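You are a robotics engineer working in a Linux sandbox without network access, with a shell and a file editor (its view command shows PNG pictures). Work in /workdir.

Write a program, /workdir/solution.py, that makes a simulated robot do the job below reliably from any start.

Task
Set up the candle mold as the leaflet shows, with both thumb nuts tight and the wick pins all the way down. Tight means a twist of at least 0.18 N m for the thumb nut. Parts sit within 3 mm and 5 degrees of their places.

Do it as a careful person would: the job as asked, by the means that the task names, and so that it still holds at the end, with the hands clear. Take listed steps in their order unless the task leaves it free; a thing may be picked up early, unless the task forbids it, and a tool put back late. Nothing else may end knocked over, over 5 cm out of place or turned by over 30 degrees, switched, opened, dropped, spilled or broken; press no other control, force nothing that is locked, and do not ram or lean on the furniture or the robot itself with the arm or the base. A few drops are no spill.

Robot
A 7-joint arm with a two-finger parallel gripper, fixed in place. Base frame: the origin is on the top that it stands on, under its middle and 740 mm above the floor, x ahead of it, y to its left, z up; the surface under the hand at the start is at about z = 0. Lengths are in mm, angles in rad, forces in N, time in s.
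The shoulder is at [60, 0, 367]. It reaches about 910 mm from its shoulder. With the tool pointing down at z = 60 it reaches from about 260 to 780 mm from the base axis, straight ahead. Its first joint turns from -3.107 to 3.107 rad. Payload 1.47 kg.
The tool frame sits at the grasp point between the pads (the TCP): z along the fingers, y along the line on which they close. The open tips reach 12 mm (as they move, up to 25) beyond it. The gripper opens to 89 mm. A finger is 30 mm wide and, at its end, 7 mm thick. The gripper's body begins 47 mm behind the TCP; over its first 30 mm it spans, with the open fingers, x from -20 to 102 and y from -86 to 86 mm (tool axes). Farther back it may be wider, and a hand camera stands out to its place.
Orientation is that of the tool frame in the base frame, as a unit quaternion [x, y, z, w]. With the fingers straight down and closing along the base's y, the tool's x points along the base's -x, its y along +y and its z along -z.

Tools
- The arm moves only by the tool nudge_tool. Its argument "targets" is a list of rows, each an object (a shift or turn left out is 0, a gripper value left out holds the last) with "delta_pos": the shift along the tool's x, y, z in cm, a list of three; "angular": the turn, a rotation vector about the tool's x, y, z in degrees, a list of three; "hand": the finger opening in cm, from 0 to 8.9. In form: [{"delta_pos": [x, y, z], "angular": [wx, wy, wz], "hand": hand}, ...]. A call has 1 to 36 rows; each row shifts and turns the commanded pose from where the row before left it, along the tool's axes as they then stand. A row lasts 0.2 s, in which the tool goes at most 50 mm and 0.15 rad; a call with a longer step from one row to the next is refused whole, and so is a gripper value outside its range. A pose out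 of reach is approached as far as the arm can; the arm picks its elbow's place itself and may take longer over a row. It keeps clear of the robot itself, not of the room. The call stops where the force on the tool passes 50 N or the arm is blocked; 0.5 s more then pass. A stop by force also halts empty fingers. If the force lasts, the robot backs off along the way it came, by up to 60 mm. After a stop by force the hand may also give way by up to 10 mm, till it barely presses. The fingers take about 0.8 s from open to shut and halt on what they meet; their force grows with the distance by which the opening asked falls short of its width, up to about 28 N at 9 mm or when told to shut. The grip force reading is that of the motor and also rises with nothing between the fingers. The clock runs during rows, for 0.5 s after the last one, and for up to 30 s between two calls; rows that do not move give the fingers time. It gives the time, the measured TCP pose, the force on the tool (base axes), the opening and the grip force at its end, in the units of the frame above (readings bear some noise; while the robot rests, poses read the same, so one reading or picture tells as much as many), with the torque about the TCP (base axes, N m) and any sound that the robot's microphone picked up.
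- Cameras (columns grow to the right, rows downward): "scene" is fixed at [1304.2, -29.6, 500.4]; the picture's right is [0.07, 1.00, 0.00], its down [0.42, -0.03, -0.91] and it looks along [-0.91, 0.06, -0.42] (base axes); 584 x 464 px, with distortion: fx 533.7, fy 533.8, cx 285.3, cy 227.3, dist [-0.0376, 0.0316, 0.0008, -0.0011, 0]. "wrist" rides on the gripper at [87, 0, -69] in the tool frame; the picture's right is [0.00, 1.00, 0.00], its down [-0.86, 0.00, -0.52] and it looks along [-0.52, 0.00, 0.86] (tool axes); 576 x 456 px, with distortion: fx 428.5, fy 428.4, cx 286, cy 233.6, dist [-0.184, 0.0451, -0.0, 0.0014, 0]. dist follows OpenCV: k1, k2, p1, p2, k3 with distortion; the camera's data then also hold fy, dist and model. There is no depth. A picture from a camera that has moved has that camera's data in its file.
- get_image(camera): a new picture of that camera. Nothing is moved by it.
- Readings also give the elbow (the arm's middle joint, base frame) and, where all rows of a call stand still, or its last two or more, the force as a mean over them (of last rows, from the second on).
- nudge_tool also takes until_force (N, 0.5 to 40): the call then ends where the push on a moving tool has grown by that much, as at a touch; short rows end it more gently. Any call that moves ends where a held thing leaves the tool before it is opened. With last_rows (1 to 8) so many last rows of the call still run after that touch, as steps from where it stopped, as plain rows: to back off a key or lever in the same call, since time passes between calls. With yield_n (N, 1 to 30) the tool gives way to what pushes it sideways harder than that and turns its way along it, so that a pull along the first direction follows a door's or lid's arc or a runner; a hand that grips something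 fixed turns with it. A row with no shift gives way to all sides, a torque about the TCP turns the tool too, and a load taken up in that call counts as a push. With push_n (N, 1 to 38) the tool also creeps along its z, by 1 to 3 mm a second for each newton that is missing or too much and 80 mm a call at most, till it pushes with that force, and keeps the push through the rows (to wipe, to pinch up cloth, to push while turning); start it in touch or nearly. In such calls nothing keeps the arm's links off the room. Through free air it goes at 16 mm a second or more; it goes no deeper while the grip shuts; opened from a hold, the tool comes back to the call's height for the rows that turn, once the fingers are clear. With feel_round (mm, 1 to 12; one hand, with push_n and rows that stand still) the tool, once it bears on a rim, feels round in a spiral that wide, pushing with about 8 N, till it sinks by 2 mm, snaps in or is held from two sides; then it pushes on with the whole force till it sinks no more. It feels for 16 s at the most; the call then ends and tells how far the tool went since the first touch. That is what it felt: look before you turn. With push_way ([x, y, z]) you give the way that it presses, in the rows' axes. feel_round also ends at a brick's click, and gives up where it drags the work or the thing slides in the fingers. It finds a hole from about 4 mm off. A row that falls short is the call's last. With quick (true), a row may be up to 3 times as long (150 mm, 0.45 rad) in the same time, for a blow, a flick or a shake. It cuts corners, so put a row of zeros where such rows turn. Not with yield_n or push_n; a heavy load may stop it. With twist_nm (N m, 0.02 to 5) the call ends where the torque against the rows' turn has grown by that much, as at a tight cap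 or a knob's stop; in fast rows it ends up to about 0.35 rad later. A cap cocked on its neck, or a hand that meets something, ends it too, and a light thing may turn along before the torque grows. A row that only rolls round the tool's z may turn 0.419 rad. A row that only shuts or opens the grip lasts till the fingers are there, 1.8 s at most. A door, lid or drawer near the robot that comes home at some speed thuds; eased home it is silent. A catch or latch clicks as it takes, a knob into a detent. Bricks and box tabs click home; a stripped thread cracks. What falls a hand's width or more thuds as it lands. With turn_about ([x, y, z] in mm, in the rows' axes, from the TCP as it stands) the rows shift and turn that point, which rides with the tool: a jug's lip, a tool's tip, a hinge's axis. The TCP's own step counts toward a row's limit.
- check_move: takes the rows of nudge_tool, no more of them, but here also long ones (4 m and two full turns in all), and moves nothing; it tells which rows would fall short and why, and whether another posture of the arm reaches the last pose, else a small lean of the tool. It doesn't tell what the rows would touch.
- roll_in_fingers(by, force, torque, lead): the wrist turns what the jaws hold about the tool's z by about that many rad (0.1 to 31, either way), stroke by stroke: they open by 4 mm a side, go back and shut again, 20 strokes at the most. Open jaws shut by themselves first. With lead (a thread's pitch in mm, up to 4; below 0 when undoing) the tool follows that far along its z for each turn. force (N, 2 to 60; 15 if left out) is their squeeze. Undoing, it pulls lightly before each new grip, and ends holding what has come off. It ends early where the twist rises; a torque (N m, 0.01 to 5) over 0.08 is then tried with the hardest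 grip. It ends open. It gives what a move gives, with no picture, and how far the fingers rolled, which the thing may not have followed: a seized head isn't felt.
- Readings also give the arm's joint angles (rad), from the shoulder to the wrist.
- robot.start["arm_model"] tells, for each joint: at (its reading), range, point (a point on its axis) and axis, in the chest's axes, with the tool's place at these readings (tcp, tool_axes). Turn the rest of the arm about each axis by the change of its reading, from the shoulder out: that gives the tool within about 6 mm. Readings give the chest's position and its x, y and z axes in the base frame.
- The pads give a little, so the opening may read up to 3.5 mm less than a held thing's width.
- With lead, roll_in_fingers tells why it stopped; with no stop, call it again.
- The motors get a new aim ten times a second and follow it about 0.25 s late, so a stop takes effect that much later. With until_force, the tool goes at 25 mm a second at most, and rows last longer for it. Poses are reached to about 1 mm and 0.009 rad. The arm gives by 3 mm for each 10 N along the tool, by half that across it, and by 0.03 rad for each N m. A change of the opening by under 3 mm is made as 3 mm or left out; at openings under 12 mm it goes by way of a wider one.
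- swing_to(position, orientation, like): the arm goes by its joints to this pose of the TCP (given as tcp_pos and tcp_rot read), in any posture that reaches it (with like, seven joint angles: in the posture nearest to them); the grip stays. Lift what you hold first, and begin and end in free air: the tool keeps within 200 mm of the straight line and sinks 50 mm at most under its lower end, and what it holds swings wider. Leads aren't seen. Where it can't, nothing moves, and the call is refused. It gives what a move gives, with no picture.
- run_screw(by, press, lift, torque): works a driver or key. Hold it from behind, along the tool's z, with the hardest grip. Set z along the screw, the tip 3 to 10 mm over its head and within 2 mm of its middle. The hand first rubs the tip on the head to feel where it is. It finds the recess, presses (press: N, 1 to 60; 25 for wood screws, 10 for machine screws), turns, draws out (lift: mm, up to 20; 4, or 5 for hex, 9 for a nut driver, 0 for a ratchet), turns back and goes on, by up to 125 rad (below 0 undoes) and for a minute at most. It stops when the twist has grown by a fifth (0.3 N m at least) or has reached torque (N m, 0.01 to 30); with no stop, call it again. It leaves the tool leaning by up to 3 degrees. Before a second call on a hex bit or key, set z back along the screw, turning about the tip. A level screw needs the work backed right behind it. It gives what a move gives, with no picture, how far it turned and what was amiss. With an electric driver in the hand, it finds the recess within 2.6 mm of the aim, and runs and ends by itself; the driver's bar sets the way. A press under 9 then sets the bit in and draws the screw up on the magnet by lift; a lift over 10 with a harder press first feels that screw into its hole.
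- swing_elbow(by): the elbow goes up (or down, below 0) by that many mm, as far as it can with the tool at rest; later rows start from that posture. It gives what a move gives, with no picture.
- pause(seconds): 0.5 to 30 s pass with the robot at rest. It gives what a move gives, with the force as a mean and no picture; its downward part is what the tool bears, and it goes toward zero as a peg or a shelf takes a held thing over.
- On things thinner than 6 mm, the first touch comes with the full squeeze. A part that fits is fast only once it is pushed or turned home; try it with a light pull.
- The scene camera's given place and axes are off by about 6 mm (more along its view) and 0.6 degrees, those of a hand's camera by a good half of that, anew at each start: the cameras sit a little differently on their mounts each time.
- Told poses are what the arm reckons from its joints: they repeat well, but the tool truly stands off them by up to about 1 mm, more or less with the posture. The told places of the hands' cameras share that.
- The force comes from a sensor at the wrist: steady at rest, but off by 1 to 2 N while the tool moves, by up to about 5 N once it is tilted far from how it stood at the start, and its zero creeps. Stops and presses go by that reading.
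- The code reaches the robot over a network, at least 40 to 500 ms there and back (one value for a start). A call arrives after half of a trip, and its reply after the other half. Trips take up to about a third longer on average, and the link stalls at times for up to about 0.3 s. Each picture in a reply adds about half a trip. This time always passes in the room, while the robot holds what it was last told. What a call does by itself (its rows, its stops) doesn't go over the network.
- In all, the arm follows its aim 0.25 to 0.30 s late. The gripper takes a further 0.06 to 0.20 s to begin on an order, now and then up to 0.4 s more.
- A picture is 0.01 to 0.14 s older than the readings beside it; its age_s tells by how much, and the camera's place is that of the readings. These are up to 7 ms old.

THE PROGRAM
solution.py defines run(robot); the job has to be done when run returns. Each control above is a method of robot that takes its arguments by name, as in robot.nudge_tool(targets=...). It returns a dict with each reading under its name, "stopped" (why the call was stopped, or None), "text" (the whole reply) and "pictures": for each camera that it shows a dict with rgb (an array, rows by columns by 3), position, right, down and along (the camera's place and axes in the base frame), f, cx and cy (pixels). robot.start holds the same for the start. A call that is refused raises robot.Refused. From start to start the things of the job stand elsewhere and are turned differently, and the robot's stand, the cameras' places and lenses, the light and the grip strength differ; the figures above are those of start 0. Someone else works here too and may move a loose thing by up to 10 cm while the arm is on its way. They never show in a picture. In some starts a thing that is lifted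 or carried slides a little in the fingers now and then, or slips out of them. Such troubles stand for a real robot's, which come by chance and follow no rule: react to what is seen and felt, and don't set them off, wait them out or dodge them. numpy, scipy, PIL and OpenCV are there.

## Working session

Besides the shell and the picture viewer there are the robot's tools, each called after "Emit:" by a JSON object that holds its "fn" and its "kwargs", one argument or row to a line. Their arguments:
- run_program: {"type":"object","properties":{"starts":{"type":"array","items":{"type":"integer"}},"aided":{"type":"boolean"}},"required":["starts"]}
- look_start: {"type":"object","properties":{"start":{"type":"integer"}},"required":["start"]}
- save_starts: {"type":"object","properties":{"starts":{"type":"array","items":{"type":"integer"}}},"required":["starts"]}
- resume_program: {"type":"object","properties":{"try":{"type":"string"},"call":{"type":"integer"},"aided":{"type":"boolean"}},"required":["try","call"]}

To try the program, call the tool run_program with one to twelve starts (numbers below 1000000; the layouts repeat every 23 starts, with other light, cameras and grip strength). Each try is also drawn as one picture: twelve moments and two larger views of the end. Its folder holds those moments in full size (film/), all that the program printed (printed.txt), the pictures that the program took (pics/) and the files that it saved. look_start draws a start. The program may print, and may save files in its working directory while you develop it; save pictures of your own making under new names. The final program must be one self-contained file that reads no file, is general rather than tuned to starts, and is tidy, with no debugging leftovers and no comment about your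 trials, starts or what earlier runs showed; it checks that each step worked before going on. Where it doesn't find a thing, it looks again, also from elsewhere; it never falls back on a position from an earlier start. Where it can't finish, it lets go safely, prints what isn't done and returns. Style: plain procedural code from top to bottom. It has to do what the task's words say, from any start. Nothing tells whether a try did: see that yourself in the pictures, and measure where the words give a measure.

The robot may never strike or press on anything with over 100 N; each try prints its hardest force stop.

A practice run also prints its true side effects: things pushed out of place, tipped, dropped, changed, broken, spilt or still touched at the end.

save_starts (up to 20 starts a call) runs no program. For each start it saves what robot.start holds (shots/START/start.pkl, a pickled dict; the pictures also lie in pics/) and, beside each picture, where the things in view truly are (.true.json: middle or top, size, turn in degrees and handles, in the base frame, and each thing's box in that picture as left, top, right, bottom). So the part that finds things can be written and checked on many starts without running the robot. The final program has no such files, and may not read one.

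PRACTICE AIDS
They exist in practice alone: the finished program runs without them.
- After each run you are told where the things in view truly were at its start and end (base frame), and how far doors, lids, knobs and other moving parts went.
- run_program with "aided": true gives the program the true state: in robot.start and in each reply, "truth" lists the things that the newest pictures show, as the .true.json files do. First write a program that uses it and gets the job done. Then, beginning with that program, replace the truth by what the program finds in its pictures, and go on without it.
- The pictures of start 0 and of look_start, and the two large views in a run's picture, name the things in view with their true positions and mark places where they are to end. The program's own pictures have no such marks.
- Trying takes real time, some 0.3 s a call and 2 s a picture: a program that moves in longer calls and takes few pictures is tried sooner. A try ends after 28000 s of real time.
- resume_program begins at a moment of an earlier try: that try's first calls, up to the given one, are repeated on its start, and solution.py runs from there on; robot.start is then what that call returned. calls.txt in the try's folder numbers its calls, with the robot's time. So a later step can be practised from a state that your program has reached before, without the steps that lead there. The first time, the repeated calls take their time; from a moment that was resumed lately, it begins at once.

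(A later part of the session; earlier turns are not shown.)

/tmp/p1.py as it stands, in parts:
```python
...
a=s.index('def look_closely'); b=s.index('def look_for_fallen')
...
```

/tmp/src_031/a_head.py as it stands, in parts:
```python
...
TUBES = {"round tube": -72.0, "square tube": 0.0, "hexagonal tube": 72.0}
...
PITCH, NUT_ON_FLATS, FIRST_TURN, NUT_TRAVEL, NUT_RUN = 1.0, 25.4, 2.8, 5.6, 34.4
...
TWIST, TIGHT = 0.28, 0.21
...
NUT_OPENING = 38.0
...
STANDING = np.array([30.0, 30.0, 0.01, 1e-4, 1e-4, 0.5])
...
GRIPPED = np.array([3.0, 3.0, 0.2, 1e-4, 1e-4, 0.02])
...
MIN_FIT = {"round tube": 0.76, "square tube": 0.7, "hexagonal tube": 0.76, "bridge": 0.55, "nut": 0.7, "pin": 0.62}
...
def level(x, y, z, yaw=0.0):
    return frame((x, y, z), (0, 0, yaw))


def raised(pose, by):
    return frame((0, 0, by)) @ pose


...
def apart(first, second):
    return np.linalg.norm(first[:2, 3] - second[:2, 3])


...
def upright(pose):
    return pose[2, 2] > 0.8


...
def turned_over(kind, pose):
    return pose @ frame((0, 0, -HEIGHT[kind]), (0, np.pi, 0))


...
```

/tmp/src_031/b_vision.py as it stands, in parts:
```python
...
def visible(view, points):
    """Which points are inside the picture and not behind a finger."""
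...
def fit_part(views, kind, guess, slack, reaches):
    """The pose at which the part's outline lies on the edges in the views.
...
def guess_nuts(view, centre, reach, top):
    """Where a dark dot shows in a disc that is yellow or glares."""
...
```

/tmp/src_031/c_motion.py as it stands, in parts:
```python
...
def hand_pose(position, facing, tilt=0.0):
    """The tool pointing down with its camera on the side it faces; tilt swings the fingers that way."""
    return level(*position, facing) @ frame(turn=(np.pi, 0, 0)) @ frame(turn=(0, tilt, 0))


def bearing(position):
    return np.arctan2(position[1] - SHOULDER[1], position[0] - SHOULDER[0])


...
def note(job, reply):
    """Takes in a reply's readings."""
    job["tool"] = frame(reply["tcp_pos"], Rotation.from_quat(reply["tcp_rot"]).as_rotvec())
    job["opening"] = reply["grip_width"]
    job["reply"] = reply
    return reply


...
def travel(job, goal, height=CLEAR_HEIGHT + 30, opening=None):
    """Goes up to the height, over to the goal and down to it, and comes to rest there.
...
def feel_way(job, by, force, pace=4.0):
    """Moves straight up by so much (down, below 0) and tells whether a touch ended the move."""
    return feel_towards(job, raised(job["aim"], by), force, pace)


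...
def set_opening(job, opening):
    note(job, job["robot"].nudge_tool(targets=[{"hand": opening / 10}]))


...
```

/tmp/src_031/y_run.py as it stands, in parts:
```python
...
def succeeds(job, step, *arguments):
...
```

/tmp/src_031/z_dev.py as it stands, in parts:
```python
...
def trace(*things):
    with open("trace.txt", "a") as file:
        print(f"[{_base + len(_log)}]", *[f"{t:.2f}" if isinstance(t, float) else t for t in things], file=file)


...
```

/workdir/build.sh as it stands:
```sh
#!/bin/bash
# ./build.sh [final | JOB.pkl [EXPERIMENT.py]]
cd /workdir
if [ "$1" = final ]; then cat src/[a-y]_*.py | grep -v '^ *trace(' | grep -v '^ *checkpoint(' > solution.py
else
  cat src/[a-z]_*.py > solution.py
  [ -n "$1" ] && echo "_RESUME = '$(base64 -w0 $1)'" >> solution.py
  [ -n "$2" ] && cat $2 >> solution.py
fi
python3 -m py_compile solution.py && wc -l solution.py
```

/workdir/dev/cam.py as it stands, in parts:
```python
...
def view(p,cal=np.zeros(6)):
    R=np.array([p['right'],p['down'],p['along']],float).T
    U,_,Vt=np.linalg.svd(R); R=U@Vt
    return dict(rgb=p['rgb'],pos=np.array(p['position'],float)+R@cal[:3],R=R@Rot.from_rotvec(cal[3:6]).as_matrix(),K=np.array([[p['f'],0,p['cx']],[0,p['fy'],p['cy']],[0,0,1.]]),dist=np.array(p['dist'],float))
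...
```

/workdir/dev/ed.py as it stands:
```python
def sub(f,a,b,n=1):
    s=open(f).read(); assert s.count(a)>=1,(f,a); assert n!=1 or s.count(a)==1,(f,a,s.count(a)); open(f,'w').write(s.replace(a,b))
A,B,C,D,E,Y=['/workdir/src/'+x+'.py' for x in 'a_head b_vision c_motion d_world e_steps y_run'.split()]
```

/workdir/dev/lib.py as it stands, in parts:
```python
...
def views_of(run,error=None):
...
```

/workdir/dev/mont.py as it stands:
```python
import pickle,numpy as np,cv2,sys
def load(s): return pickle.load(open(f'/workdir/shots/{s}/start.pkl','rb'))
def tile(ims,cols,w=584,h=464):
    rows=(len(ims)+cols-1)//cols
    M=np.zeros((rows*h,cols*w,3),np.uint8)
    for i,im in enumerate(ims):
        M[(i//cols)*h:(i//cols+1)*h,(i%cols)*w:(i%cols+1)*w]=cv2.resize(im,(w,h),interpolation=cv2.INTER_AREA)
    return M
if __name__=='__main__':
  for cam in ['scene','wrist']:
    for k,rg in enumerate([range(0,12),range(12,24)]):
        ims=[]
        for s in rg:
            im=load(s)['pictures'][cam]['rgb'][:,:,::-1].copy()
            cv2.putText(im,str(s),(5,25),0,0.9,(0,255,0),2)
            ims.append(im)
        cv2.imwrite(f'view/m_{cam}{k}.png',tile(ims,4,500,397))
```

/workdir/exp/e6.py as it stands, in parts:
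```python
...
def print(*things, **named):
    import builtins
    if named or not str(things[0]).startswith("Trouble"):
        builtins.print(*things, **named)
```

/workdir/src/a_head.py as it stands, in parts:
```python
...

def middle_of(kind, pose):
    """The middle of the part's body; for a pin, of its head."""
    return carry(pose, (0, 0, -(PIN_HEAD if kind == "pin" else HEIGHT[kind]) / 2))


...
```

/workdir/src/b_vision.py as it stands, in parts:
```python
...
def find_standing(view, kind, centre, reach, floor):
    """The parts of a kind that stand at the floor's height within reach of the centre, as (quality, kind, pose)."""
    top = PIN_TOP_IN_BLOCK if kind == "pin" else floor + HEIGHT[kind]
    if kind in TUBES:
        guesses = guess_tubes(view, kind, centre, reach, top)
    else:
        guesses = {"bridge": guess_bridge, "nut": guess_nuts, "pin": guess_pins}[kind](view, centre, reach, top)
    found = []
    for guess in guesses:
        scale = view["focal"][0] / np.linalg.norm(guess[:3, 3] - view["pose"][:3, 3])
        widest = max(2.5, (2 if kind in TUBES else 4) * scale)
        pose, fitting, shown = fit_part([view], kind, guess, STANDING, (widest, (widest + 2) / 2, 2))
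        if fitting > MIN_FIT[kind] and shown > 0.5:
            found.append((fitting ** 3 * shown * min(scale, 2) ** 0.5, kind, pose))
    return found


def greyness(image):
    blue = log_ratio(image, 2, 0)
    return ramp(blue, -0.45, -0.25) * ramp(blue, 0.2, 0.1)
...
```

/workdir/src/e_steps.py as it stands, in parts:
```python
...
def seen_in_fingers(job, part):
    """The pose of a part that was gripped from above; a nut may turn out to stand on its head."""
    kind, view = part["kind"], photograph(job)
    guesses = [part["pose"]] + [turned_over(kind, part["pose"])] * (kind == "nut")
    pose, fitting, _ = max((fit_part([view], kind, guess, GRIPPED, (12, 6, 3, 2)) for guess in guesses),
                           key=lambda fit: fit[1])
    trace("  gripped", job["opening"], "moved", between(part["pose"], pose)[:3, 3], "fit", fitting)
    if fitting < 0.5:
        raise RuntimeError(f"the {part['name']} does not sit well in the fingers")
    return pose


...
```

```bash
cd /workdir && ls runs/031_start134/job_*; sed -n 219,228p runs/031_start134/calls.txt | cut -c1-150; cat > exp/e7.py <<'E'


def _experiment(job, name):
    robot = job["robot"]
    note(job, robot.start)
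    job["aim"] = job["tool"]
    trace("start", job["reply"]["joint angles"])
    set_opening(job, 45)
    for by in (100, 100):
        try:
            reply = note(job, robot.swing_elbow(by=by))
            trace("elbow", reply["text"])
        except robot.Refused as refusal:
            trace("refused", refusal)
    job["aim"] = job["tool"]
    trace(succeeds(job, move, [raised(job["aim"], 40)]), job["reply"]["joint angles"])
    for part in job["parts"][4:6]:
        for roll in (-1.5, -2.4):
            pose = part["pose"]
            grasp = hand_pose(pose[:3, 3] + (0, 0, 10.5 if part is job["parts"][4] else 13), bearing(pose[:3, 3]) - roll)
            travel(job, raised(grasp, 22), opening=NUT_OPENING)
            feel_way(job, -22, 5)
            trace("before", job["reply"]["joint angles"], job["reply"]["time_s"])
            for by in (3, 1) if part is job["parts"][4] else (9.4, 3):
                reply = note(job, robot.roll_in_fingers(by=by, torque=TWIST, lead=PITCH))
                trace("rolled", reply["fingers rolled"], reply["strokes"], reply["stopped"], reply["joint angles"], reply["time_s"])
            job["aim"] = job["tool"]
            set_opening(job, NUT_OPENING)
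E
./build.sh runs/031_start134/job_218.pkl exp/e7.py
```

```text
runs/031_start134/job_104.pkl
runs/031_start134/job_126.pkl
runs/031_start134/job_148.pkl
runs/031_start134/job_151.pkl
runs/031_start134/job_173.pkl
runs/031_start134/job_197.pkl
runs/031_start134/job_218.pkl
runs/031_start134/job_29.pkl
219 405.2 s nudge_tool
220 407.5 s swing_to
221 409.5 s nudge_tool
222 411.5 s nudge_tool
223 475.8 s roll_in_fingers
224 515.2 s roll_in_fingers
225 516.6 s nudge_tool
226 517.5 s nudge_tool
227 518.9 s nudge_tool
228 519.8 s nudge_tool
1840 solution.py
```

Emit:
{"fn": "resume_program", "kwargs": {
  "try": "031_start134",
  "call": 224,
  "aided": false
}}

```text
start 134: the program ran to its end; ended at 521 s after 5 calls; force stops 0; side effects: none; picture: runs/032_start134/film.png
truly, at the start (base frame, mm): round mold tube middle [329.0, 388.0, 33.0], turned 59.0 degrees; square mold tube middle [210.0, 322.0, 33.0], turned 35.0 degrees; hexagonal mold tube middle [347.0, 149.0, 33.0], turned 40.0 degrees; wick bridge middle [508.0, 101.0, 7.0], turned -122.0 degrees; wick pin middle [697.0, 334.0, 59.0], turned 0.0 degrees; wick pin middle [749.0, 333.0, 59.0], turned 0.0 degrees; wick pin middle [802.0, 334.0, 59.0], turned 0.0 degrees; thumb nut middle [669.0, 229.0, 8.0], turned -137.0 degrees; thumb nut middle [709.0, 141.0, 8.0], turned 59.0 degrees; leaflet middle [354.0, 558.0, 133.0], turned 1.0 degrees
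truly, at the end (base frame, mm): round mold tube middle [378.0, 293.0, 49.0], turned -118.0 degrees; square mold tube middle [450.0, 293.0, 49.0], turned 0.0 degrees; hexagonal mold tube middle [522.0, 293.0, 49.0], turned 0.0 degrees; wick bridge middle [449.0, 293.0, 89.0], turned 180.0 degrees; wick pin middle [697.0, 334.0, 59.0], turned 0.0 degrees; wick pin middle [749.0, 333.0, 59.0], turned 0.0 degrees; wick pin middle [802.0, 334.0, 59.0], turned 0.0 degrees; thumb nut middle [575.0, 293.0, 109.0], turned 151.0 degrees; thumb nut middle [325.0, 293.0, 105.0], turned 151.0 degrees; leaflet middle [354.0, 558.0, 133.0], turned 1.0 degrees; milk pan middle [-50.0, 565.0, 49.0], turned 160.0 degrees
truly, parts that move: kitchen scale tare button slides from 0 (shut) to 2 (open) mm: -0 at the start, -0 to -0 on the way, -0 at the end
Trouble: the arm fell short of its aim
CRASH RuntimeError: the arm fell short of its aim
cpu 0 calls 5 pictures 0
```

```bash
cd /workdir && cat runs/032_start134/trace.txt | cut -c1-220
```

```text
[218] start [2.147, 0.588, -1.251, 2.456, 0.948, 0.719, 3.061]
[220] elbow time_s: 517.6
tcp_pos: [326.3, 292.8, 126.9]
tcp_rot: [-0.115, 0.993, 0.006, -0.002]
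ft_force: [0.5, 0.3, 1.1]
ft_torque: [-0.04, 0.09, 0.0]
grip_width: 45.1
gripper_force: 0.2
joint angles: [2.147, 0.588, -1.251, 2.456, 0.948, 0.719, 3.061]
elbow: [5.9, 174.9, 602.0]
out of reach, approached as far as the arm can: row 1
chest position: [-0.0, -0.1, 367.1]
chest axes: [[1.0, 0.0, 0.0], [0.0, 1.0, 0.0], [0.0, 0.0, 1.0]]
[221] elbow time_s: 518.7
tcp_pos: [326.3, 292.8, 126.9]
tcp_rot: [-0.115, 0.993, 0.006, -0.002]
ft_force: [0.7, 0.3, 1.2]
ft_torque: [-0.05, 0.11, 0.0]
grip_width: 45.1
gripper_force: 0.1
joint angles: [2.147, 0.588, -1.251, 2.456, 0.948, 0.719, 3.061]
elbow: [5.9, 174.9, 602.0]
out of reach, approached as far as the arm can: row 1
chest position: [-0.0, -0.1, 367.1]
chest axes: [[1.0, 0.0, 0.0], [0.0, 1.0, 0.0], [0.0, 0.0, 1.0]]
[222] !! the arm fell short of its aim
[222] False [2.152, 0.586, -1.258, 2.456, 0.942, 0.723, 3.063]
[223] Traceback (most recent call last):
  File "solution.py", line 1802, in run
    globals().get("_experiment", do_steps)(job, name)
    ~~~~~~~~~~~~~~~~~~~~~~~~~~~~~~~~~~~~~~^^^^^^^^^^^
  File "solution.py", line 1833, in _experiment
    travel(job, raised(grasp, 22), opening=NUT_OPENING)
    ~~~~~~^^^^^^^^^^^^^^^^^^^^^^^^^^^^^^^^^^^^^^^^^^^^^
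  File "solution.py", line 757, in travel
    move(job, [start])
    ~~~~^^^^^^^^^^^^^^
  File "solution.py", line 717, in move
    raise RuntimeError("the arm fell short of its aim")
RuntimeError: the arm fell short of its aim
```

```bash
cd /workdir && python3 - <<'E'
exec(open('/workdir/dev/ed.py').read())
sub('exp/e7.py','''    for by in (100, 100):
''','''    trace(succeeds(job, move, [job["aim"] @ level(0, 0, 0, -2.0)]), job["reply"]["text"])
    for by in (100,):
''')
E
./build.sh runs/031_start134/job_218.pkl exp/e7.py
```

```text
1841 solution.py
```

Emit:
{"fn": "resume_program", "kwargs": {
  "try": "031_start134",
  "call": 224,
  "aided": false
}}

```text
start 134: the program ran to its end; ended at 694 s after 32 calls; force stops 0; side effects: none; picture: runs/033_start134/film.png
truly, at the start (base frame, mm): round mold tube middle [329.0, 388.0, 33.0], turned 59.0 degrees; square mold tube middle [210.0, 322.0, 33.0], turned 35.0 degrees; hexagonal mold tube middle [347.0, 149.0, 33.0], turned 40.0 degrees; wick bridge middle [508.0, 101.0, 7.0], turned -122.0 degrees; wick pin middle [697.0, 334.0, 59.0], turned 0.0 degrees; wick pin middle [749.0, 333.0, 59.0], turned 0.0 degrees; wick pin middle [802.0, 334.0, 59.0], turned 0.0 degrees; thumb nut middle [669.0, 229.0, 8.0], turned -137.0 degrees; thumb nut middle [709.0, 141.0, 8.0], turned 59.0 degrees; leaflet middle [354.0, 558.0, 133.0], turned 1.0 degrees
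truly, at the end (base frame, mm): round mold tube middle [378.0, 293.0, 49.0], turned -118.0 degrees; square mold tube middle [450.0, 293.0, 49.0], turned 0.0 degrees; hexagonal mold tube middle [522.0, 293.0, 49.0], turned 0.0 degrees; wick bridge middle [449.0, 293.0, 89.0], turned 180.0 degrees; wick pin middle [697.0, 334.0, 59.0], turned 0.0 degrees; wick pin middle [749.0, 333.0, 59.0], turned 0.0 degrees; wick pin middle [802.0, 334.0, 59.0], turned 0.0 degrees; thumb nut middle [575.0, 293.0, 105.0], turned 168.0 degrees; thumb nut middle [325.0, 293.0, 104.0], turned 60.0 degrees; leaflet middle [354.0, 558.0, 133.0], turned 1.0 degrees
cpu 0 calls 32 pictures 0
```

```bash
cd /workdir && cat runs/033_start134/trace.txt | cut -c1-220
```

```text
[218] start [2.147, 0.588, -1.251, 2.456, 0.948, 0.719, 3.061]
[220] True time_s: 518.5
tcp_pos: [325.9, 292.8, 126.5]
tcp_rot: [0.899, -0.438, -0.006, -0.006]
ft_force: [0.9, -0.1, 1.5]
ft_torque: [0.01, 0.14, 0.0]
grip_width: 45.1
gripper_force: 0.1
joint angles: [1.833, 0.298, -0.944, 2.505, 0.538, 0.513, 1.34]
elbow: [71.1, 122.0, 638.1]
joints allow a turn about the tool's z of: [1.92, -4.712]
chest position: [-0.0, -0.1, 367.1]
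chest axes: [[1.0, 0.0, 0.0], [0.0, 1.0, 0.0], [0.0, 0.0, 1.0]]
[221] elbow time_s: 519.8
tcp_pos: [326.1, 292.8, 126.6]
tcp_rot: [0.898, -0.441, -0.006, -0.006]
ft_force: [0.5, 0.0, 1.1]
ft_torque: [0.0, 0.09, 0.0]
grip_width: 45.1
gripper_force: 0.1
joint angles: [1.663, 0.241, -0.789, 2.515, 0.407, 0.48, 1.44]
elbow: [87.1, 109.1, 643.1]
out of reach, approached as far as the arm can: row 1
chest position: [-0.0, -0.1, 367.1]
chest axes: [[1.0, 0.0, 0.0], [0.0, 1.0, 0.0], [0.0, 0.0, 1.0]]
[222] True [1.758, 0.073, -0.92, 2.519, 0.134, 0.574, 1.641]
[226] before [0.922, 0.162, -0.079, 2.529, 0.026, 0.447, -1.517] 530.90
[227] rolled 3.00 2 None [0.977, 0.168, -0.136, 2.524, 0.052, 0.452, 1.457] 539.60
[228] rolled 0.99 1 None [1.004, 0.168, -0.162, 2.527, 0.066, 0.45, 2.447] 546.20
[233] before [0.742, 0.164, 0.093, 2.525, -0.038, 0.454, -2.37] 558.50
[234] rolled 3.00 2 None [0.824, 0.166, 0.009, 2.525, 0.0, 0.447, 0.597] 567.20
[235] rolled 0.99 1 None [0.867, 0.166, -0.031, 2.524, 0.012, 0.454, 1.588] 573.90
[240] before [0.487, 0.665, 0.035, 1.698, -0.033, 0.784, -1.477] 584.70
[241] rolled 9.41 4 None [0.798, 0.695, -0.328, 1.7, 0.3, 0.796, 1.436] 615.50
[242] rolled 3.00 3 None [0.908, 0.728, -0.466, 1.693, 0.431, 0.82, 2.265] 632.30
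[247] before [0.492, 0.663, 0.03, 1.702, -0.026, 0.778, -2.382] 645.30
[248] rolled 9.41 4 None [0.745, 0.688, -0.271, 1.691, 0.25, 0.803, 0.567] 675.70
[249] rolled 3.00 3 None [0.84, 0.709, -0.384, 1.689, 0.354, 0.815, 1.412] 692.60
```

```bash
cd /workdir && grep -v "check every\|in hand" runs/031_start132/trace.txt | cut -c1-190 | sed -n 10,200p
```

```text
[29]   found bridge [420.84 167.23] 158.44
[29] == 0 t 48.50
[29]   plan bridge 2.29 tilt 0.00 0.00 at [ 0.    0.   13.35] rolls 0.81 0.79
[29] == 1 t 48.50
[29]   plan round tube 0.47 tilt -0.15 -0.15 at [ 0.91  0.   -8.39] rolls 0.01 0.15
[33]   seen [-0.89 -0.1   0.  ] [-0.  0.  0.]
[38]   gripped 49.90 moved [0.74 0.16 0.52] fit 0.97
[47]   seat 0 0 0.32 [-0.2, -0.3, 0.1]
[51]   confirm round tube [ 0.17 -0.33  0.55] -0.06 fit 1.00 1.00
[51] == 2 t 104.50
[51]   plan square tube 0.12 tilt 0.00 0.00 at [ 0.    0.   -9.95] rolls -0.02 0.79
[55]   seen [-0.06  0.54  0.  ] [-0.  0.  0.]
[60]   gripped 46.70 moved [-0.01 -0.54  0.37] fit 0.88
[65]   slid? [ 0.55 -0.01 -6.91] [ 0.56 -0.88  3.19] 0.97
[69]   seat 0 0 0.57 [0.3, -0.4, 0.4]
[73]   confirm square tube [0.09 0.33 0.54] -0.19 fit 1.00 1.00
[73] == 3 t 144.40
[73]   plan hexagonal tube 0.14 tilt -0.00 0.00 at [  0.     0.   -10.23] rolls -0.26 0.68
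[77]   seen [-0.28 -0.63  0.  ] [-0.  0.  0.]
[82]   gripped 48.80 moved [ 0.02 -0.3   0.3 ] fit 0.92
[84] !! a move was stopped: stopped in row 4: the held thing left the tool; the commanded pose is now the measured one
[88]   confirm hexagonal tube [2.32 1.62 2.3 ] 0.14 fit 0.18 1.00
[101]   hint hexagonal tube [361.25 437.59  26.95] 0.99
[105]   close look 1 -1.20 hexagonal tube [361.25 437.59  24.5 ] 0.62
[108]   close look 2 1.20 hexagonal tube [361.25 437.59  24.5 ] 0.92 [362.05 437.65  25.26] [ 0.65  0.76 -0.01]
[108]   plan hexagonal tube inf
[108]   plan hexagonal tube inf
[108]   plan hexagonal tube 0.03 tilt -0.00 0.01 at [ -8.26   4.71 -33.06] rolls 0.10 0.07
[115]   gripped fallen 56.40 [-0.15 -0.05 -1.66] [0.949, 0.723, 0.016, 1.958, -0.021, 0.457, 0.117]
[121]   put down 1.05 tilt 0.01 roll 0.07 at [432.6   22.22  24.5 ] [1. 0. 0.] [0.063, 0.401, 0.009, 2.672, 0.04, 0.061, 0.031]
[128]   close look 1 -1.20 hexagonal tube [399.6   22.22  24.5 ] 0.62
[131]   close look 2 1.20 hexagonal tube [399.6   22.22  24.5 ] 0.76 [400.54  22.5   25.36] [ 1. -0. -0.]
[131]   plan hexagonal tube inf
[131]   plan hexagonal tube 2.56 tilt -0.55 1.02 at [ -5.2    3.04 -24.63] rolls 0.07 -1.54
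[138]   gripped fallen 56.40 [-1.12  0.11  0.82] [0.026, 0.628, 0.023, 2.14, 0.019, 0.92, 0.033]
[145]   put down -1.16 tilt 1.02 roll -1.54 at [649.6   21.66  66.  ] [0. 0. 1.] [-0.501, 1.183, 0.304, 1.321, 0.735, 1.18, -2.367]
[148]   plan hexagonal tube 0.11 tilt 0.00 0.00 at [  0.     0.   -10.23] rolls 0.04 0.68
[153]   seen [ 0.12 -0.92  0.  ] [-0.    0.   -0.01]
[158]   gripped 48.80 moved [-0.05 -0.46  0.22] fit 0.99
[167]   seat 0 0 0.12 [0.0, -0.8, 0.6]
[171]   confirm hexagonal tube [-0.09  0.53  0.55] 0.04 fit 1.00 1.00
[171] == 4 t 344.00
[174]   confirm round tube [0.32 0.03 0.12] 0.01 fit 1.00 1.00
[174]   confirm square tube [0.13 0.3  0.29] -0.19 fit 1.00 1.00
[174]   confirm hexagonal tube [0.08 0.41 0.16] 0.04 fit 1.00 1.00
[174] == 5 t 347.80
[174]   plan bridge 2.29 tilt -0.00 0.00 at [ 0.    0.   13.35] rolls 0.81 0.79
[178]   seen [-0.08 -0.36  0.  ] [ 0. -0. -0.]
[183]   gripped 26.00 moved [ 0.66 -0.98  0.75] fit 0.79
[185] !! a move was stopped: stopped in row 4: the held thing left the tool; the commanded pose is now the measured one
[190]   confirm bridge [-3.7  -1.1  -0.54] 0.11 fit 0.23 0.93
[203]   found bridge [419.77 163.09] -18.72
[203]   plan bridge 2.28 tilt -0.00 0.00 at [ 0.    0.   13.35] rolls 0.75 0.79
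[207]   seen [-0.08 -0.27  0.  ] [ 0.  0. -0.]
[212]   gripped 26.00 moved [ 0.37 -0.58  0.49] fit 0.81
[222]   seat 0 0 0.39 [0.7, -0.3, 0.6]
[226]   confirm bridge [0.23 0.4  0.78] -0.07 fit 0.94 0.78
[226] == 6 t 436.50
[226]   plan first nut 0.64 tilt -0.00 0.00 at [ 0.    0.   12.32] rolls 0.41 0.01
[230]   seen [ 0.11 -0.07  0.  ] [ 0. -0.  0.]
[234]   regrip 26.50 0.22
[238]   gripped 24.80 moved [-0.87 -0.6   0.16] fit 0.88
[245]   nut turned [0.89 0.68 6.06] [-1.4, -1.6, 3.8] None
[246]   nut pulled True 6.06 [0.3, -0.5, 0.2]
[250]   nut at [ 0.32 -0.11] 5.05 0.91
[250] == 7 t 481.90
[250]   plan second nut inf
[250]   plan second nut 1.04 tilt 0.30 0.30 at [-5.49  0.   15.64] rolls 0.96 -0.00
[254]   seen [ 0.11  0.29 -0.  ] [-0.  0.  0.]
[259]   gripped 26.50 moved [-0.22 -0.18 -0.15] fit 0.71
[261] !! a move was stopped: stopped in row 1: the held thing left the tool; the commanded pose is now the measured one
[266]   nut at [1.05 0.69] -15.49 0.32
[279]   found second nut [663.26 410.5 ] 4.72
[279]   plan second nut inf
[279]   plan second nut 1.18 tilt 0.30 0.30 at [-5.49  0.   15.64] rolls 1.05 -0.00
[283]   seen [ 0.03  0.64 -0.  ] [ 0.  0. -0.]
[288]   gripped 24.80 moved [-0.36 -1.02 -0.1 ] fit 0.70
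[291] !! a swing was stopped: the held thing left the tool; the commanded pose is now the measured one
[296]   nut at [0.65 0.88] -16.14 0.27
[309]   hint second nut [584.39 472.52  19.93] 0.71
[313]   close look 1 -1.20 second nut [584.39 472.52  13.5 ] 0.55
[316]   close look 2 1.20 second nut [584.39 472.52  13.5 ] 0.55
[319]   close look 3 0.00 second nut [584.39 472.52  13.5 ] 0.55
[319]   hint second nut [591.65 377.81   4.53] 0.60
[323]   close look 1 -1.20 second nut [591.65 377.81  13.5 ] 0.55
[326]   close look 2 0.00 second nut [591.65 377.81  13.5 ] 0.55
[329]   close look 3 -2.40 second nut [591.65 377.81  13.5 ] 0.55
[329]   hint second nut [657.65 375.49   8.12] 0.58
[333]   close look 1 -1.20 second nut [657.65 375.49  13.5 ] 0.55
[336]   close look 2 0.00 second nut [657.65 375.49  13.5 ] 0.55
[339]   close look 3 -2.40 second nut [657.65 375.49  13.5 ] 0.55
[339]   hint second nut [226.37 194.74  13.71] 0.57
[343]   close look 1 -1.20 second nut [226.37 194.74  13.5 ] 0.55
[347]   close look 2 1.20 second nut [226.37 194.74  13.5 ] 0.55
[351]   close look 3 0.00 second nut [226.37 194.74  13.5 ] 0.55
[369]   hint second nut [704.6  379.02  10.1 ] 0.60
[373]   close look 1 -1.20 second nut [704.6  379.02  13.5 ] 0.55
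[376]   close look 2 0.00 second nut [704.6  379.02  13.5 ] 0.55
[379]   close look 3 -2.40 second nut [704.6  379.02  13.5 ] 0.55
[379]   hint second nut [104.06 362.1   18.4 ] 0.60
[383]   close look 1 -1.20 second nut [104.06 362.1   13.5 ] 0.55
[386]   close look 2 1.20 second nut [104.06 362.1   13.5 ] 0.55
[389]   close look 3 0.00 second nut [104.06 362.1   13.5 ] 0.55
[389]   hint second nut [575.42 482.89  12.96] 0.58
[393]   close look 1 1.20 second nut [575.42 482.89  13.5 ] 0.55
[396]   close look 2 0.00 second nut [575.42 482.89  13.5 ] 0.55
[399]   close look 3 -2.40 second nut [575.42 482.89  13.5 ] 0.55
[399]   hint second nut [644.58 299.84   9.83] 0.58
[403]   close look 1 1.20 second nut [644.58 299.84  13.5 ] 0.55
[406]   close look 2 0.00 second nut [644.58 299.84  13.5 ] 0.55
[409]   close look 3 2.40 second nut [644.58 299.84  13.5 ] 0.55
[421]   hint second nut [583.43 481.9    6.11] 0.73
[425]   close look 1 1.20 second nut [583.43 481.9   13.5 ] 0.55
[428]   close look 2 0.00 second nut [583.43 481.9   13.5 ] 0.55
[431]   close look 3 -2.40 second nut [583.43 481.9   13.5 ] 0.55
[431]   hint second nut [707.04 444.65  13.81] 0.63
[435]   close look 1 -1.20 second nut [707.04 444.65  13.5 ] 0.55
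[438]   close look 2 1.20 second nut [707.04 444.65  13.5 ] 0.55
[441]   close look 3 0.00 second nut [707.04 444.65  13.5 ] 0.55
[441]   hint second nut [559.64 354.84  21.34] 0.62
[445]   close look 1 -1.20 second nut [559.64 354.84  13.5 ] 0.55
[448]   close look 2 0.00 second nut [559.64 354.84  13.5 ] 0.55
[451]   close look 3 -2.40 second nut [559.64 354.84  13.5 ] 0.55
[451]   hint second nut [615.86 355.54   3.08] 0.57
[455]   close look 1 -1.20 second nut [615.86 355.54  13.5 ] 0.55
[458]   close look 2 1.20 second nut [615.86 355.54  13.5 ] 0.55
[461]   close look 3 0.00 second nut [615.86 355.54  13.5 ] 0.55
[473]   found second nut [582.26 481.1 ] 0.39
[473]   plan second nut 1.39 tilt -0.00 0.00 at [ 0.    0.   12.32] rolls -0.05 0.09
[477]   seen [ 1.99 -1.3  -0.  ] [ 0.  0. -0.]
[481]   regrip 26.90 0.39
[485]   gripped 24.80 moved [ -2.66  -0.5  -15.03] fit 0.80
[491]   put down 0.07 tilt 0.00 roll -0.00 at [524.82 121.94   0.  ] [ 0. -0. -1.] [0.251, 0.644, 0.005, 2.15, -0.009, 0.346, 0.005]
[494]   plan second nut inf
[494]   plan second nut inf
[494]   plan second nut 3.74 tilt 1.15 -0.42 at [-16.58  -0.   -25.14] rolls -1.61 -0.49
[502]   gripped fallen 24.80 [-0.38  1.38  0.96] [-0.372, 1.068, 0.227, 1.66, 0.822, 1.246, -2.651]
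[509]   put down -1.20 tilt -0.42 roll -0.49 at [569.58 141.53  13.5 ] [-0.71 -0.71  0.  ] [0.459, 1.031, -0.14, 1.344, -0.054, 1.157, -0.387]
[516]   close look 1 -1.20 second nut [574.88 146.83  13.5 ] 0.55
[519]   close look 2 1.20 second nut [574.88 146.83  13.5 ] 0.80 [575.22 146.61  14.39] [-0.71 -0.7  -0.02]
[519]   plan second nut inf
[519]   plan second nut 4.40 tilt -0.55 1.04 at [-17.26   0.03   7.23] rolls 2.63 -1.56
[526]   gripped fallen 24.80 [0.06 0.43 2.26] [-0.527, 0.942, 0.813, 2.251, 0.679, -0.346, 1.576]
[530]   arc -0.55 2.63 to 1.04 -1.57 590.06 554.34
[531] !! a move was stopped: stopped in row 30: the held thing left the tool; the commanded pose is now the measured one
[536]   nut at [1.06 0.69] -14.44 0.37
[549]   found second nut [610.99 149.72] 4.44
[549]   plan second nut 0.60 tilt 0.00 0.00 at [ 0.    0.   12.32] rolls -0.07 0.09
[553]   seen [-0.29 -0.26 -0.  ] [ 0. -0.  0.]
[557]   regrip 26.90 0.39
[561]   gripped 24.80 moved [-0.94 -0.53 -0.01] fit 0.88
[568]   nut turned [1.55 0.66 5.09] [-2.7, -0.5, 2.2] None
[569]   nut pulled True 5.10 [-2.1, 1.2, -0.4]
[573]   nut at [ 0.57 -0.2 ] 5.06 0.97
[573] == 8 t 1208.60
[578]   rolled 18.33 7 None [224.8 293.2 126.9] 1280.10
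[579]   rolled 10.07 5 None [225.  292.8 125.1] 1329.50
[582]   nut at [ 0.56 -0.5 ] 0.95 0.93
[587]   rolled 19.02 7 None [475.7 293.4 126.1] 1405.40
[588]   rolled 12.88 6 None [474.3 292.8 123.7] 1464.30
[591]   nut at [ 0.63 -0.83] 0.44 0.94
[596]   rolled 7.33 5 the twist at the wrist rose to the torque asked for [224.9 293.1 124.3] 1514.00
[599]   nut at [ 0.31 -0.41] -0.25 0.96
[604]   rolled 3.75 4 the twist at the wrist rose to the torque asked for [475.6 293.1 123.8] 1552.10
[607]   nut at [ 0.53 -0.54] -0.16 0.87
[612]   rolled 0.75 2 the twist at the wrist rose to the torque asked for [224.8 293.3 123.4] 1578.20
[615]   nut at [ 0.79 -0.74] -0.11 0.93
[620]   rolled 0.02 2 the twist at the wrist rose to the torque asked for [474.5 292.9 123.9] 1603.00
[623]   nut at [ 0.72 -0.83] -0.42 0.95
[623] == 9 t 1606.10
[623]   plan first pin 1.82 tilt 0.00 0.00 at [0.   0.   2.99] rolls -0.03 -0.11
[628]   seen [-0.49  0.91 -0.  ] [-0.  0.  0.]
[633]   gripped 16.10 moved [-0.05 -0.9   0.21] fit 0.50
[638]   slid? [-0.    0.31  0.32] [ -0.24 -29.85   0.  ] 0.87
[640]   peck 0.00 0 True 0.62
[644]   peck 2.50 0 False -8.88
[645]   down -0.08 [-0.1, 0.2, 0.3]
[649]   confirm first pin [-1.32  1.19 -0.27] 6.37 fit 0.83 1.00
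[654]   pressed -0.86
[654] == 10 t 1667.50
[654]   plan second pin 2.09 tilt 0.15 0.15 at [-2.09  0.    4.95] rolls -0.03 0.01
[658]   seen [-0.29  0.45 -0.  ] [-0.  0.  0.]
[663]   gripped 16.10 moved [-0.5  -1.02 -0.29] fit 0.73
[670]   peck 0.00 0 False -8.58
[671]   down -0.99 [-1.9, -0.9, 0.3]
[675]   confirm second pin [ 0.58  0.96 -0.7 ] 13.59 fit 0.93 1.00
[680]   pressed -0.96
[680] == 11 t 1723.20
[680]   plan third pin 1.83 tilt -0.00 0.00 at [0.   0.   2.99] rolls -0.12 -0.10
[684]   seen [ 0.07 -0.4  -0.  ] [-0.  0.  0.]
[689]   gripped 16.10 moved [-0.33 -0.54  0.28] fit 0.50
```

```bash
cd /workdir && tail -32 runs/031_start132/trace.txt | cut -c1-150; echo; for k in "16\.\|15\." "2[45]\." ; do grep -h "gripped \($k\)" runs/02[6-9]*/trace.txt runs/031*/trace.txt | awk '{print $NF}' | sort -n | head -30 | tr '\n' ' '; echo; done
cat > /tmp/v2.py <<'E'
exec(open('/workdir/dev/lib.py').read())
V=views_of('runs/031_start132')
print([v['call'] for v in V if v['call']>620 or 290<v['call']<320])
ims=[cv2.imread(v['file']) for v in V if v['call'] in (632,688,312,315,318,476)]
cv2.imwrite('view/a.png',np.vstack([np.hstack(ims[:3]),np.hstack(ims[3:6])]))
E
python3 /tmp/v2.py
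```

```text
[657]   check every row is in reach
[658]   seen [-0.29  0.45 -0.  ] [-0.  0.  0.]
[663]   gripped 16.10 moved [-0.5  -1.02 -0.29] fit 0.73
[668]   in hand 0.73
[670]   peck 0.00 0 False -8.58
[671]   down -0.99 [-1.9, -0.9, 0.3]
[675]   confirm second pin [ 0.58  0.96 -0.7 ] 13.59 fit 0.93 1.00
[680]   pressed -0.96
[680] == 11 t 1723.20
[680]   plan third pin 1.83 tilt -0.00 0.00 at [0.   0.   2.99] rolls -0.12 -0.10
[683]   check every row is in reach
[684]   seen [ 0.07 -0.4  -0.  ] [-0.  0.  0.]
[689]   gripped 16.10 moved [-0.33 -0.54  0.28] fit 0.50
[689] !! the third pin does not sit well in the fingers
[691]   plan third pin 1.83 tilt -0.00 0.00 at [0.   0.   2.99] rolls -0.12 -0.10
[694]   check every row is in reach
[695]   seen [-0.24 -0.35  0.  ] [ 0. -0.  0.]
[700]   gripped 16.10 moved [-0.02 -0.72  0.21] fit 0.50
[700] !! the third pin does not sit well in the fingers
[702]   plan third pin 1.83 tilt -0.00 0.00 at [0.   0.   2.99] rolls -0.12 -0.10
[705]   check every row is in reach
[706]   seen [-0.36 -0.56 -0.  ] [ 0.  0. -0.]
[711]   gripped 16.10 moved [-0.64 -0.83 -0.03] fit 0.50
[716]   in hand 0.57
[716]   slid? [ 0.66 -0.02  0.79] [ -1.49 -47.25  -0.03] 0.73
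[718]   peck 0.00 0 True 0.77
[720]   in hand 0.74
[722]   peck 2.50 0 False -9.03
[723]   down -0.34 [-1.2, -1.1, 4.0]
[727]   confirm third pin [ 0.55  1.05 -1.04] -10.56 fit 0.93 1.00
[732]   pressed -0.86
[732] == 12 t 1825.60

0.50 0.50 0.50 0.50 0.55 0.56 0.57 0.57 0.57 0.57 0.57 0.59 0.61 0.62 0.63 0.64 0.64 0.66 0.66 0.67 0.67 0.68 0.68 0.68 0.69 0.69 0.69 0.71 0.71 0.71 
0.64 0.66 0.67 0.67 0.68 0.68 0.69 0.70 0.70 0.70 0.71 0.71 0.72 0.74 0.74 0.74 0.75 0.75 0.75 0.76 0.76 0.76 0.77 0.78 0.78 0.78 0.79 0.79 0.79 0.79 
[295, 299, 302, 305, 308, 312, 315, 318, 622, 627, 632, 637, 641, 648, 657, 662, 667, 674, 683, 688, 694, 699, 705, 710, 715, 719, 726]
```

View /workdir/view/a.png

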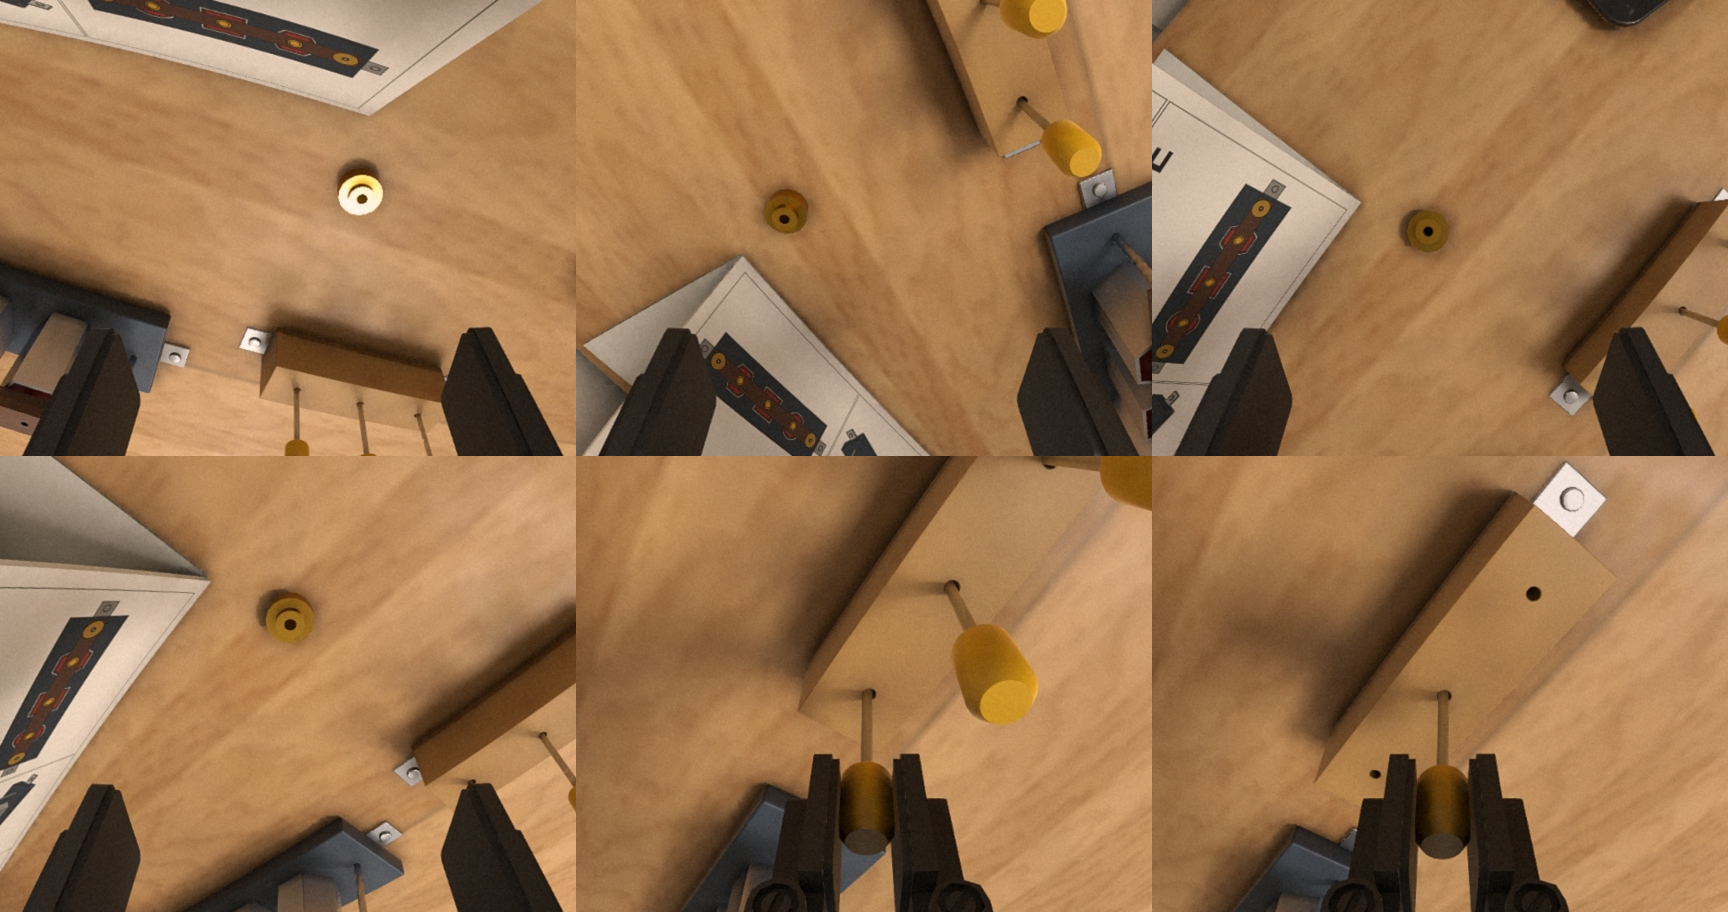

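```bash
cd /workdir && cat > /tmp/p2.py <<'E'
exec(open('/workdir/dev/ed.py').read())
sub(B,'''    found = []
    for guess in guesses:
        scale = view["focal"][0] / np.linalg.norm(guess[:3, 3] - view["pose"][:3, 3])
        widest = max(2.5, (2 if kind in TUBES else 4) * scale)
        pose, fitting, shown = fit_part([view], kind, guess, STANDING, (widest, (widest + 2) / 2, 2))
        if fitting > MIN_FIT[kind] and shown > 0.5:
            found.append((fitting ** 3 * shown * min(scale, 2) ** 0.5, kind, pose))
    return found
''','''    found = []
    for guess in guesses:
        scale = view["focal"][0] / np.linalg.norm(guess[:3, 3] - view["pose"][:3, 3])
        widest = max(2.5, (2 if kind in TUBES else 4) * scale)
        for stance in stances(kind, guess):
            pose, fitting, shown = fit_part([view], kind, stance, STANDING, (widest, (widest + 2) / 2, 2))
            if fitting > MIN_FIT[kind] and shown > 0.5:
                found.append((fitting ** 3 * shown * min(scale, 2) ** 0.5, kind,
                              pose if upright(pose) else turned_over(kind, pose)))
                break
    return found
''')
sub(B,'''    """The parts of a kind that stand at the floor's height within reach of the centre, as (quality, kind, pose)."""
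''','''    """The parts of a kind that stand at the floor's height within reach of the centre, as (quality, kind, pose).

    All are told as upright; which end of a nut is up shows for certain only between the fingers.
    """
''')
sub(A,'''def middle_of(kind, pose):''','''def stances(kind, pose):
    """The ways in which the part can stand on this spot: a nut also stands on its head."""
    return [pose, turned_over(kind, pose)] if kind == "nut" else [pose]


def middle_of(kind, pose):''')
sub(E,'''    guesses = [part["pose"]] + [turned_over(kind, part["pose"])] * (kind == "nut")
    pose, fitting, _ = max((fit_part([view], kind, guess, GRIPPED, (12, 6, 3, 2)) for guess in guesses),
                           key=lambda fit: fit[1])
''','''    pose, fitting, _ = max((fit_part([view], kind, guess, GRIPPED, (12, 6, 3, 2))
                            for guess in stances(kind, part["pose"])), key=lambda fit: fit[1])
''')
sub(E,'''    if fitting < 0.5:
        raise RuntimeError(f"the {part['name']} does not sit well''','''    if fitting < (0.3 if kind == "pin" else 0.5):
        raise RuntimeError(f"the {part['name']} does not sit well''')
E
python3 /tmp/p2.py
cat > /tmp/t37.py <<'E'
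exec(open('/workdir/dev/lib.py').read())
import sys
V=views_of('runs/031_start132')
for v in V:
    if 296<v['call']<480:
        c=np.array([582.,481.])
        if not visible(v,np.array([[582.,481,10]]))[0]: continue
        out=[]
        for g in guess_nuts(v,c,40,15.0):
            if apart(g,level(*c,0))<12:
                scale=v['focal'][0]/np.linalg.norm(g[:3,3]-v['pose'][:3,3]); w=max(2.5,4*scale)
                out.append([(round(float(fit_part([v],'nut',s,STANDING,(w,(w+2)/2,2))[1]),2),fit_part([v],'nut',s,STANDING,(w,(w+2)/2,2))[0][:2,3].round(1).tolist()) for s in stances('nut',g)])
        print(v['call'],round(np.linalg.norm(v['pose'][:3,3]-(582,481,10))),out)
E
python3 /tmp/t37.py
```

```text
305 444 [[(0.7, [582.9, 479.6]), (0.81, [583.4, 480.5])]]
308 523 [[(0.58, [583.4, 480.8]), (0.89, [583.9, 480.7])]]
312 263 [[(0.7, [581.5, 481.8]), (0.77, [583.2, 479.8])]]
315 271 [[(0.53, [585.6, 478.6]), (0.9, [583.4, 480.7])]]
318 275 [[(0.97, [582.8, 480.5]), (0.98, [582.8, 480.6])]]
322 237 [[(0.78, [582.8, 480.7]), (0.83, [583.4, 480.0])]]
325 293 [[(0.5, [583.1, 480.7]), (0.89, [583.2, 480.9])]]
328 282 [[(0.68, [580.9, 478.3]), (0.94, [583.8, 480.2])]]
335 304 [[(0.62, [583.4, 480.8]), (0.92, [583.2, 480.9])]]
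338 255 [[(0.65, [582.5, 478.8]), (0.99, [583.9, 480.5])]]
353 455 [[(0.5, [583.2, 481.1]), (0.78, [583.2, 480.9])]]
368 464 [[(0.7, [581.2, 479.6]), (0.93, [583.3, 479.8])]]
375 318 [[(0.65, [585.2, 479.1]), (0.96, [582.8, 481.0])]]
378 253 [[(0.65, [582.4, 478.3]), (0.97, [583.4, 480.3])]]
392 265 [[(0.58, [585.1, 478.7]), (0.93, [583.2, 480.6])]]
395 274 [[(0.98, [582.7, 480.5]), (0.96, [582.8, 480.5])]]
398 277 [[(0.68, [580.6, 479.9]), (0.89, [583.9, 479.9])]]
402 400 []
405 334 [[(0.74, [583.3, 480.9]), (0.94, [583.2, 480.9])], [(0.53, [582.3, 470.3]), (0.47, [581.8, 470.1])]]
408 394 [[(0.46, [583.9, 481.2]), (0.82, [583.9, 481.4])], [(0.62, [578.8, 472.3]), (0.46, [579.6, 472.0])]]
414 479 [[(0.7, [584.2, 480.6]), (0.84, [583.8, 481.1])]]
424 267 [[(0.58, [585.2, 478.6]), (0.9, [583.2, 480.6])]]
427 274 [[(0.97, [583.0, 480.5]), (0.97, [582.9, 480.4])]]
430 273 [[(0.67, [580.5, 480.1]), (0.89, [583.6, 480.1])]]
434 235 [[(0.85, [583.3, 480.4]), (0.87, [583.5, 479.9])]]
437 326 [[(0.52, [583.3, 480.8]), (0.93, [583.3, 480.7])]]
440 305 [[(0.68, [583.0, 481.0]), (0.91, [582.8, 481.0])]]
444 241 [[(0.75, [582.2, 480.3]), (0.86, [583.6, 480.0])]]
447 302 [[(0.67, [582.8, 478.4]), (0.98, [583.2, 480.7])]]
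450 306 [[(0.45, [584.2, 480.2]), (0.88, [584.2, 480.2])]]
454 233 [[(0.91, [583.4, 480.2]), (0.93, [583.3, 480.0])]]
457 348 [[(0.62, [586.6, 476.5]), (0.97, [583.3, 481.1])]]
460 303 [[(0.58, [583.0, 480.9]), (0.91, [583.0, 480.9])]]
469 429 [[(0.73, [582.3, 481.1]), (0.78, [583.7, 479.5])]]
476 239 [[(0.72, [584.6, 481.6]), (0.89, [583.2, 480.1])]]
```

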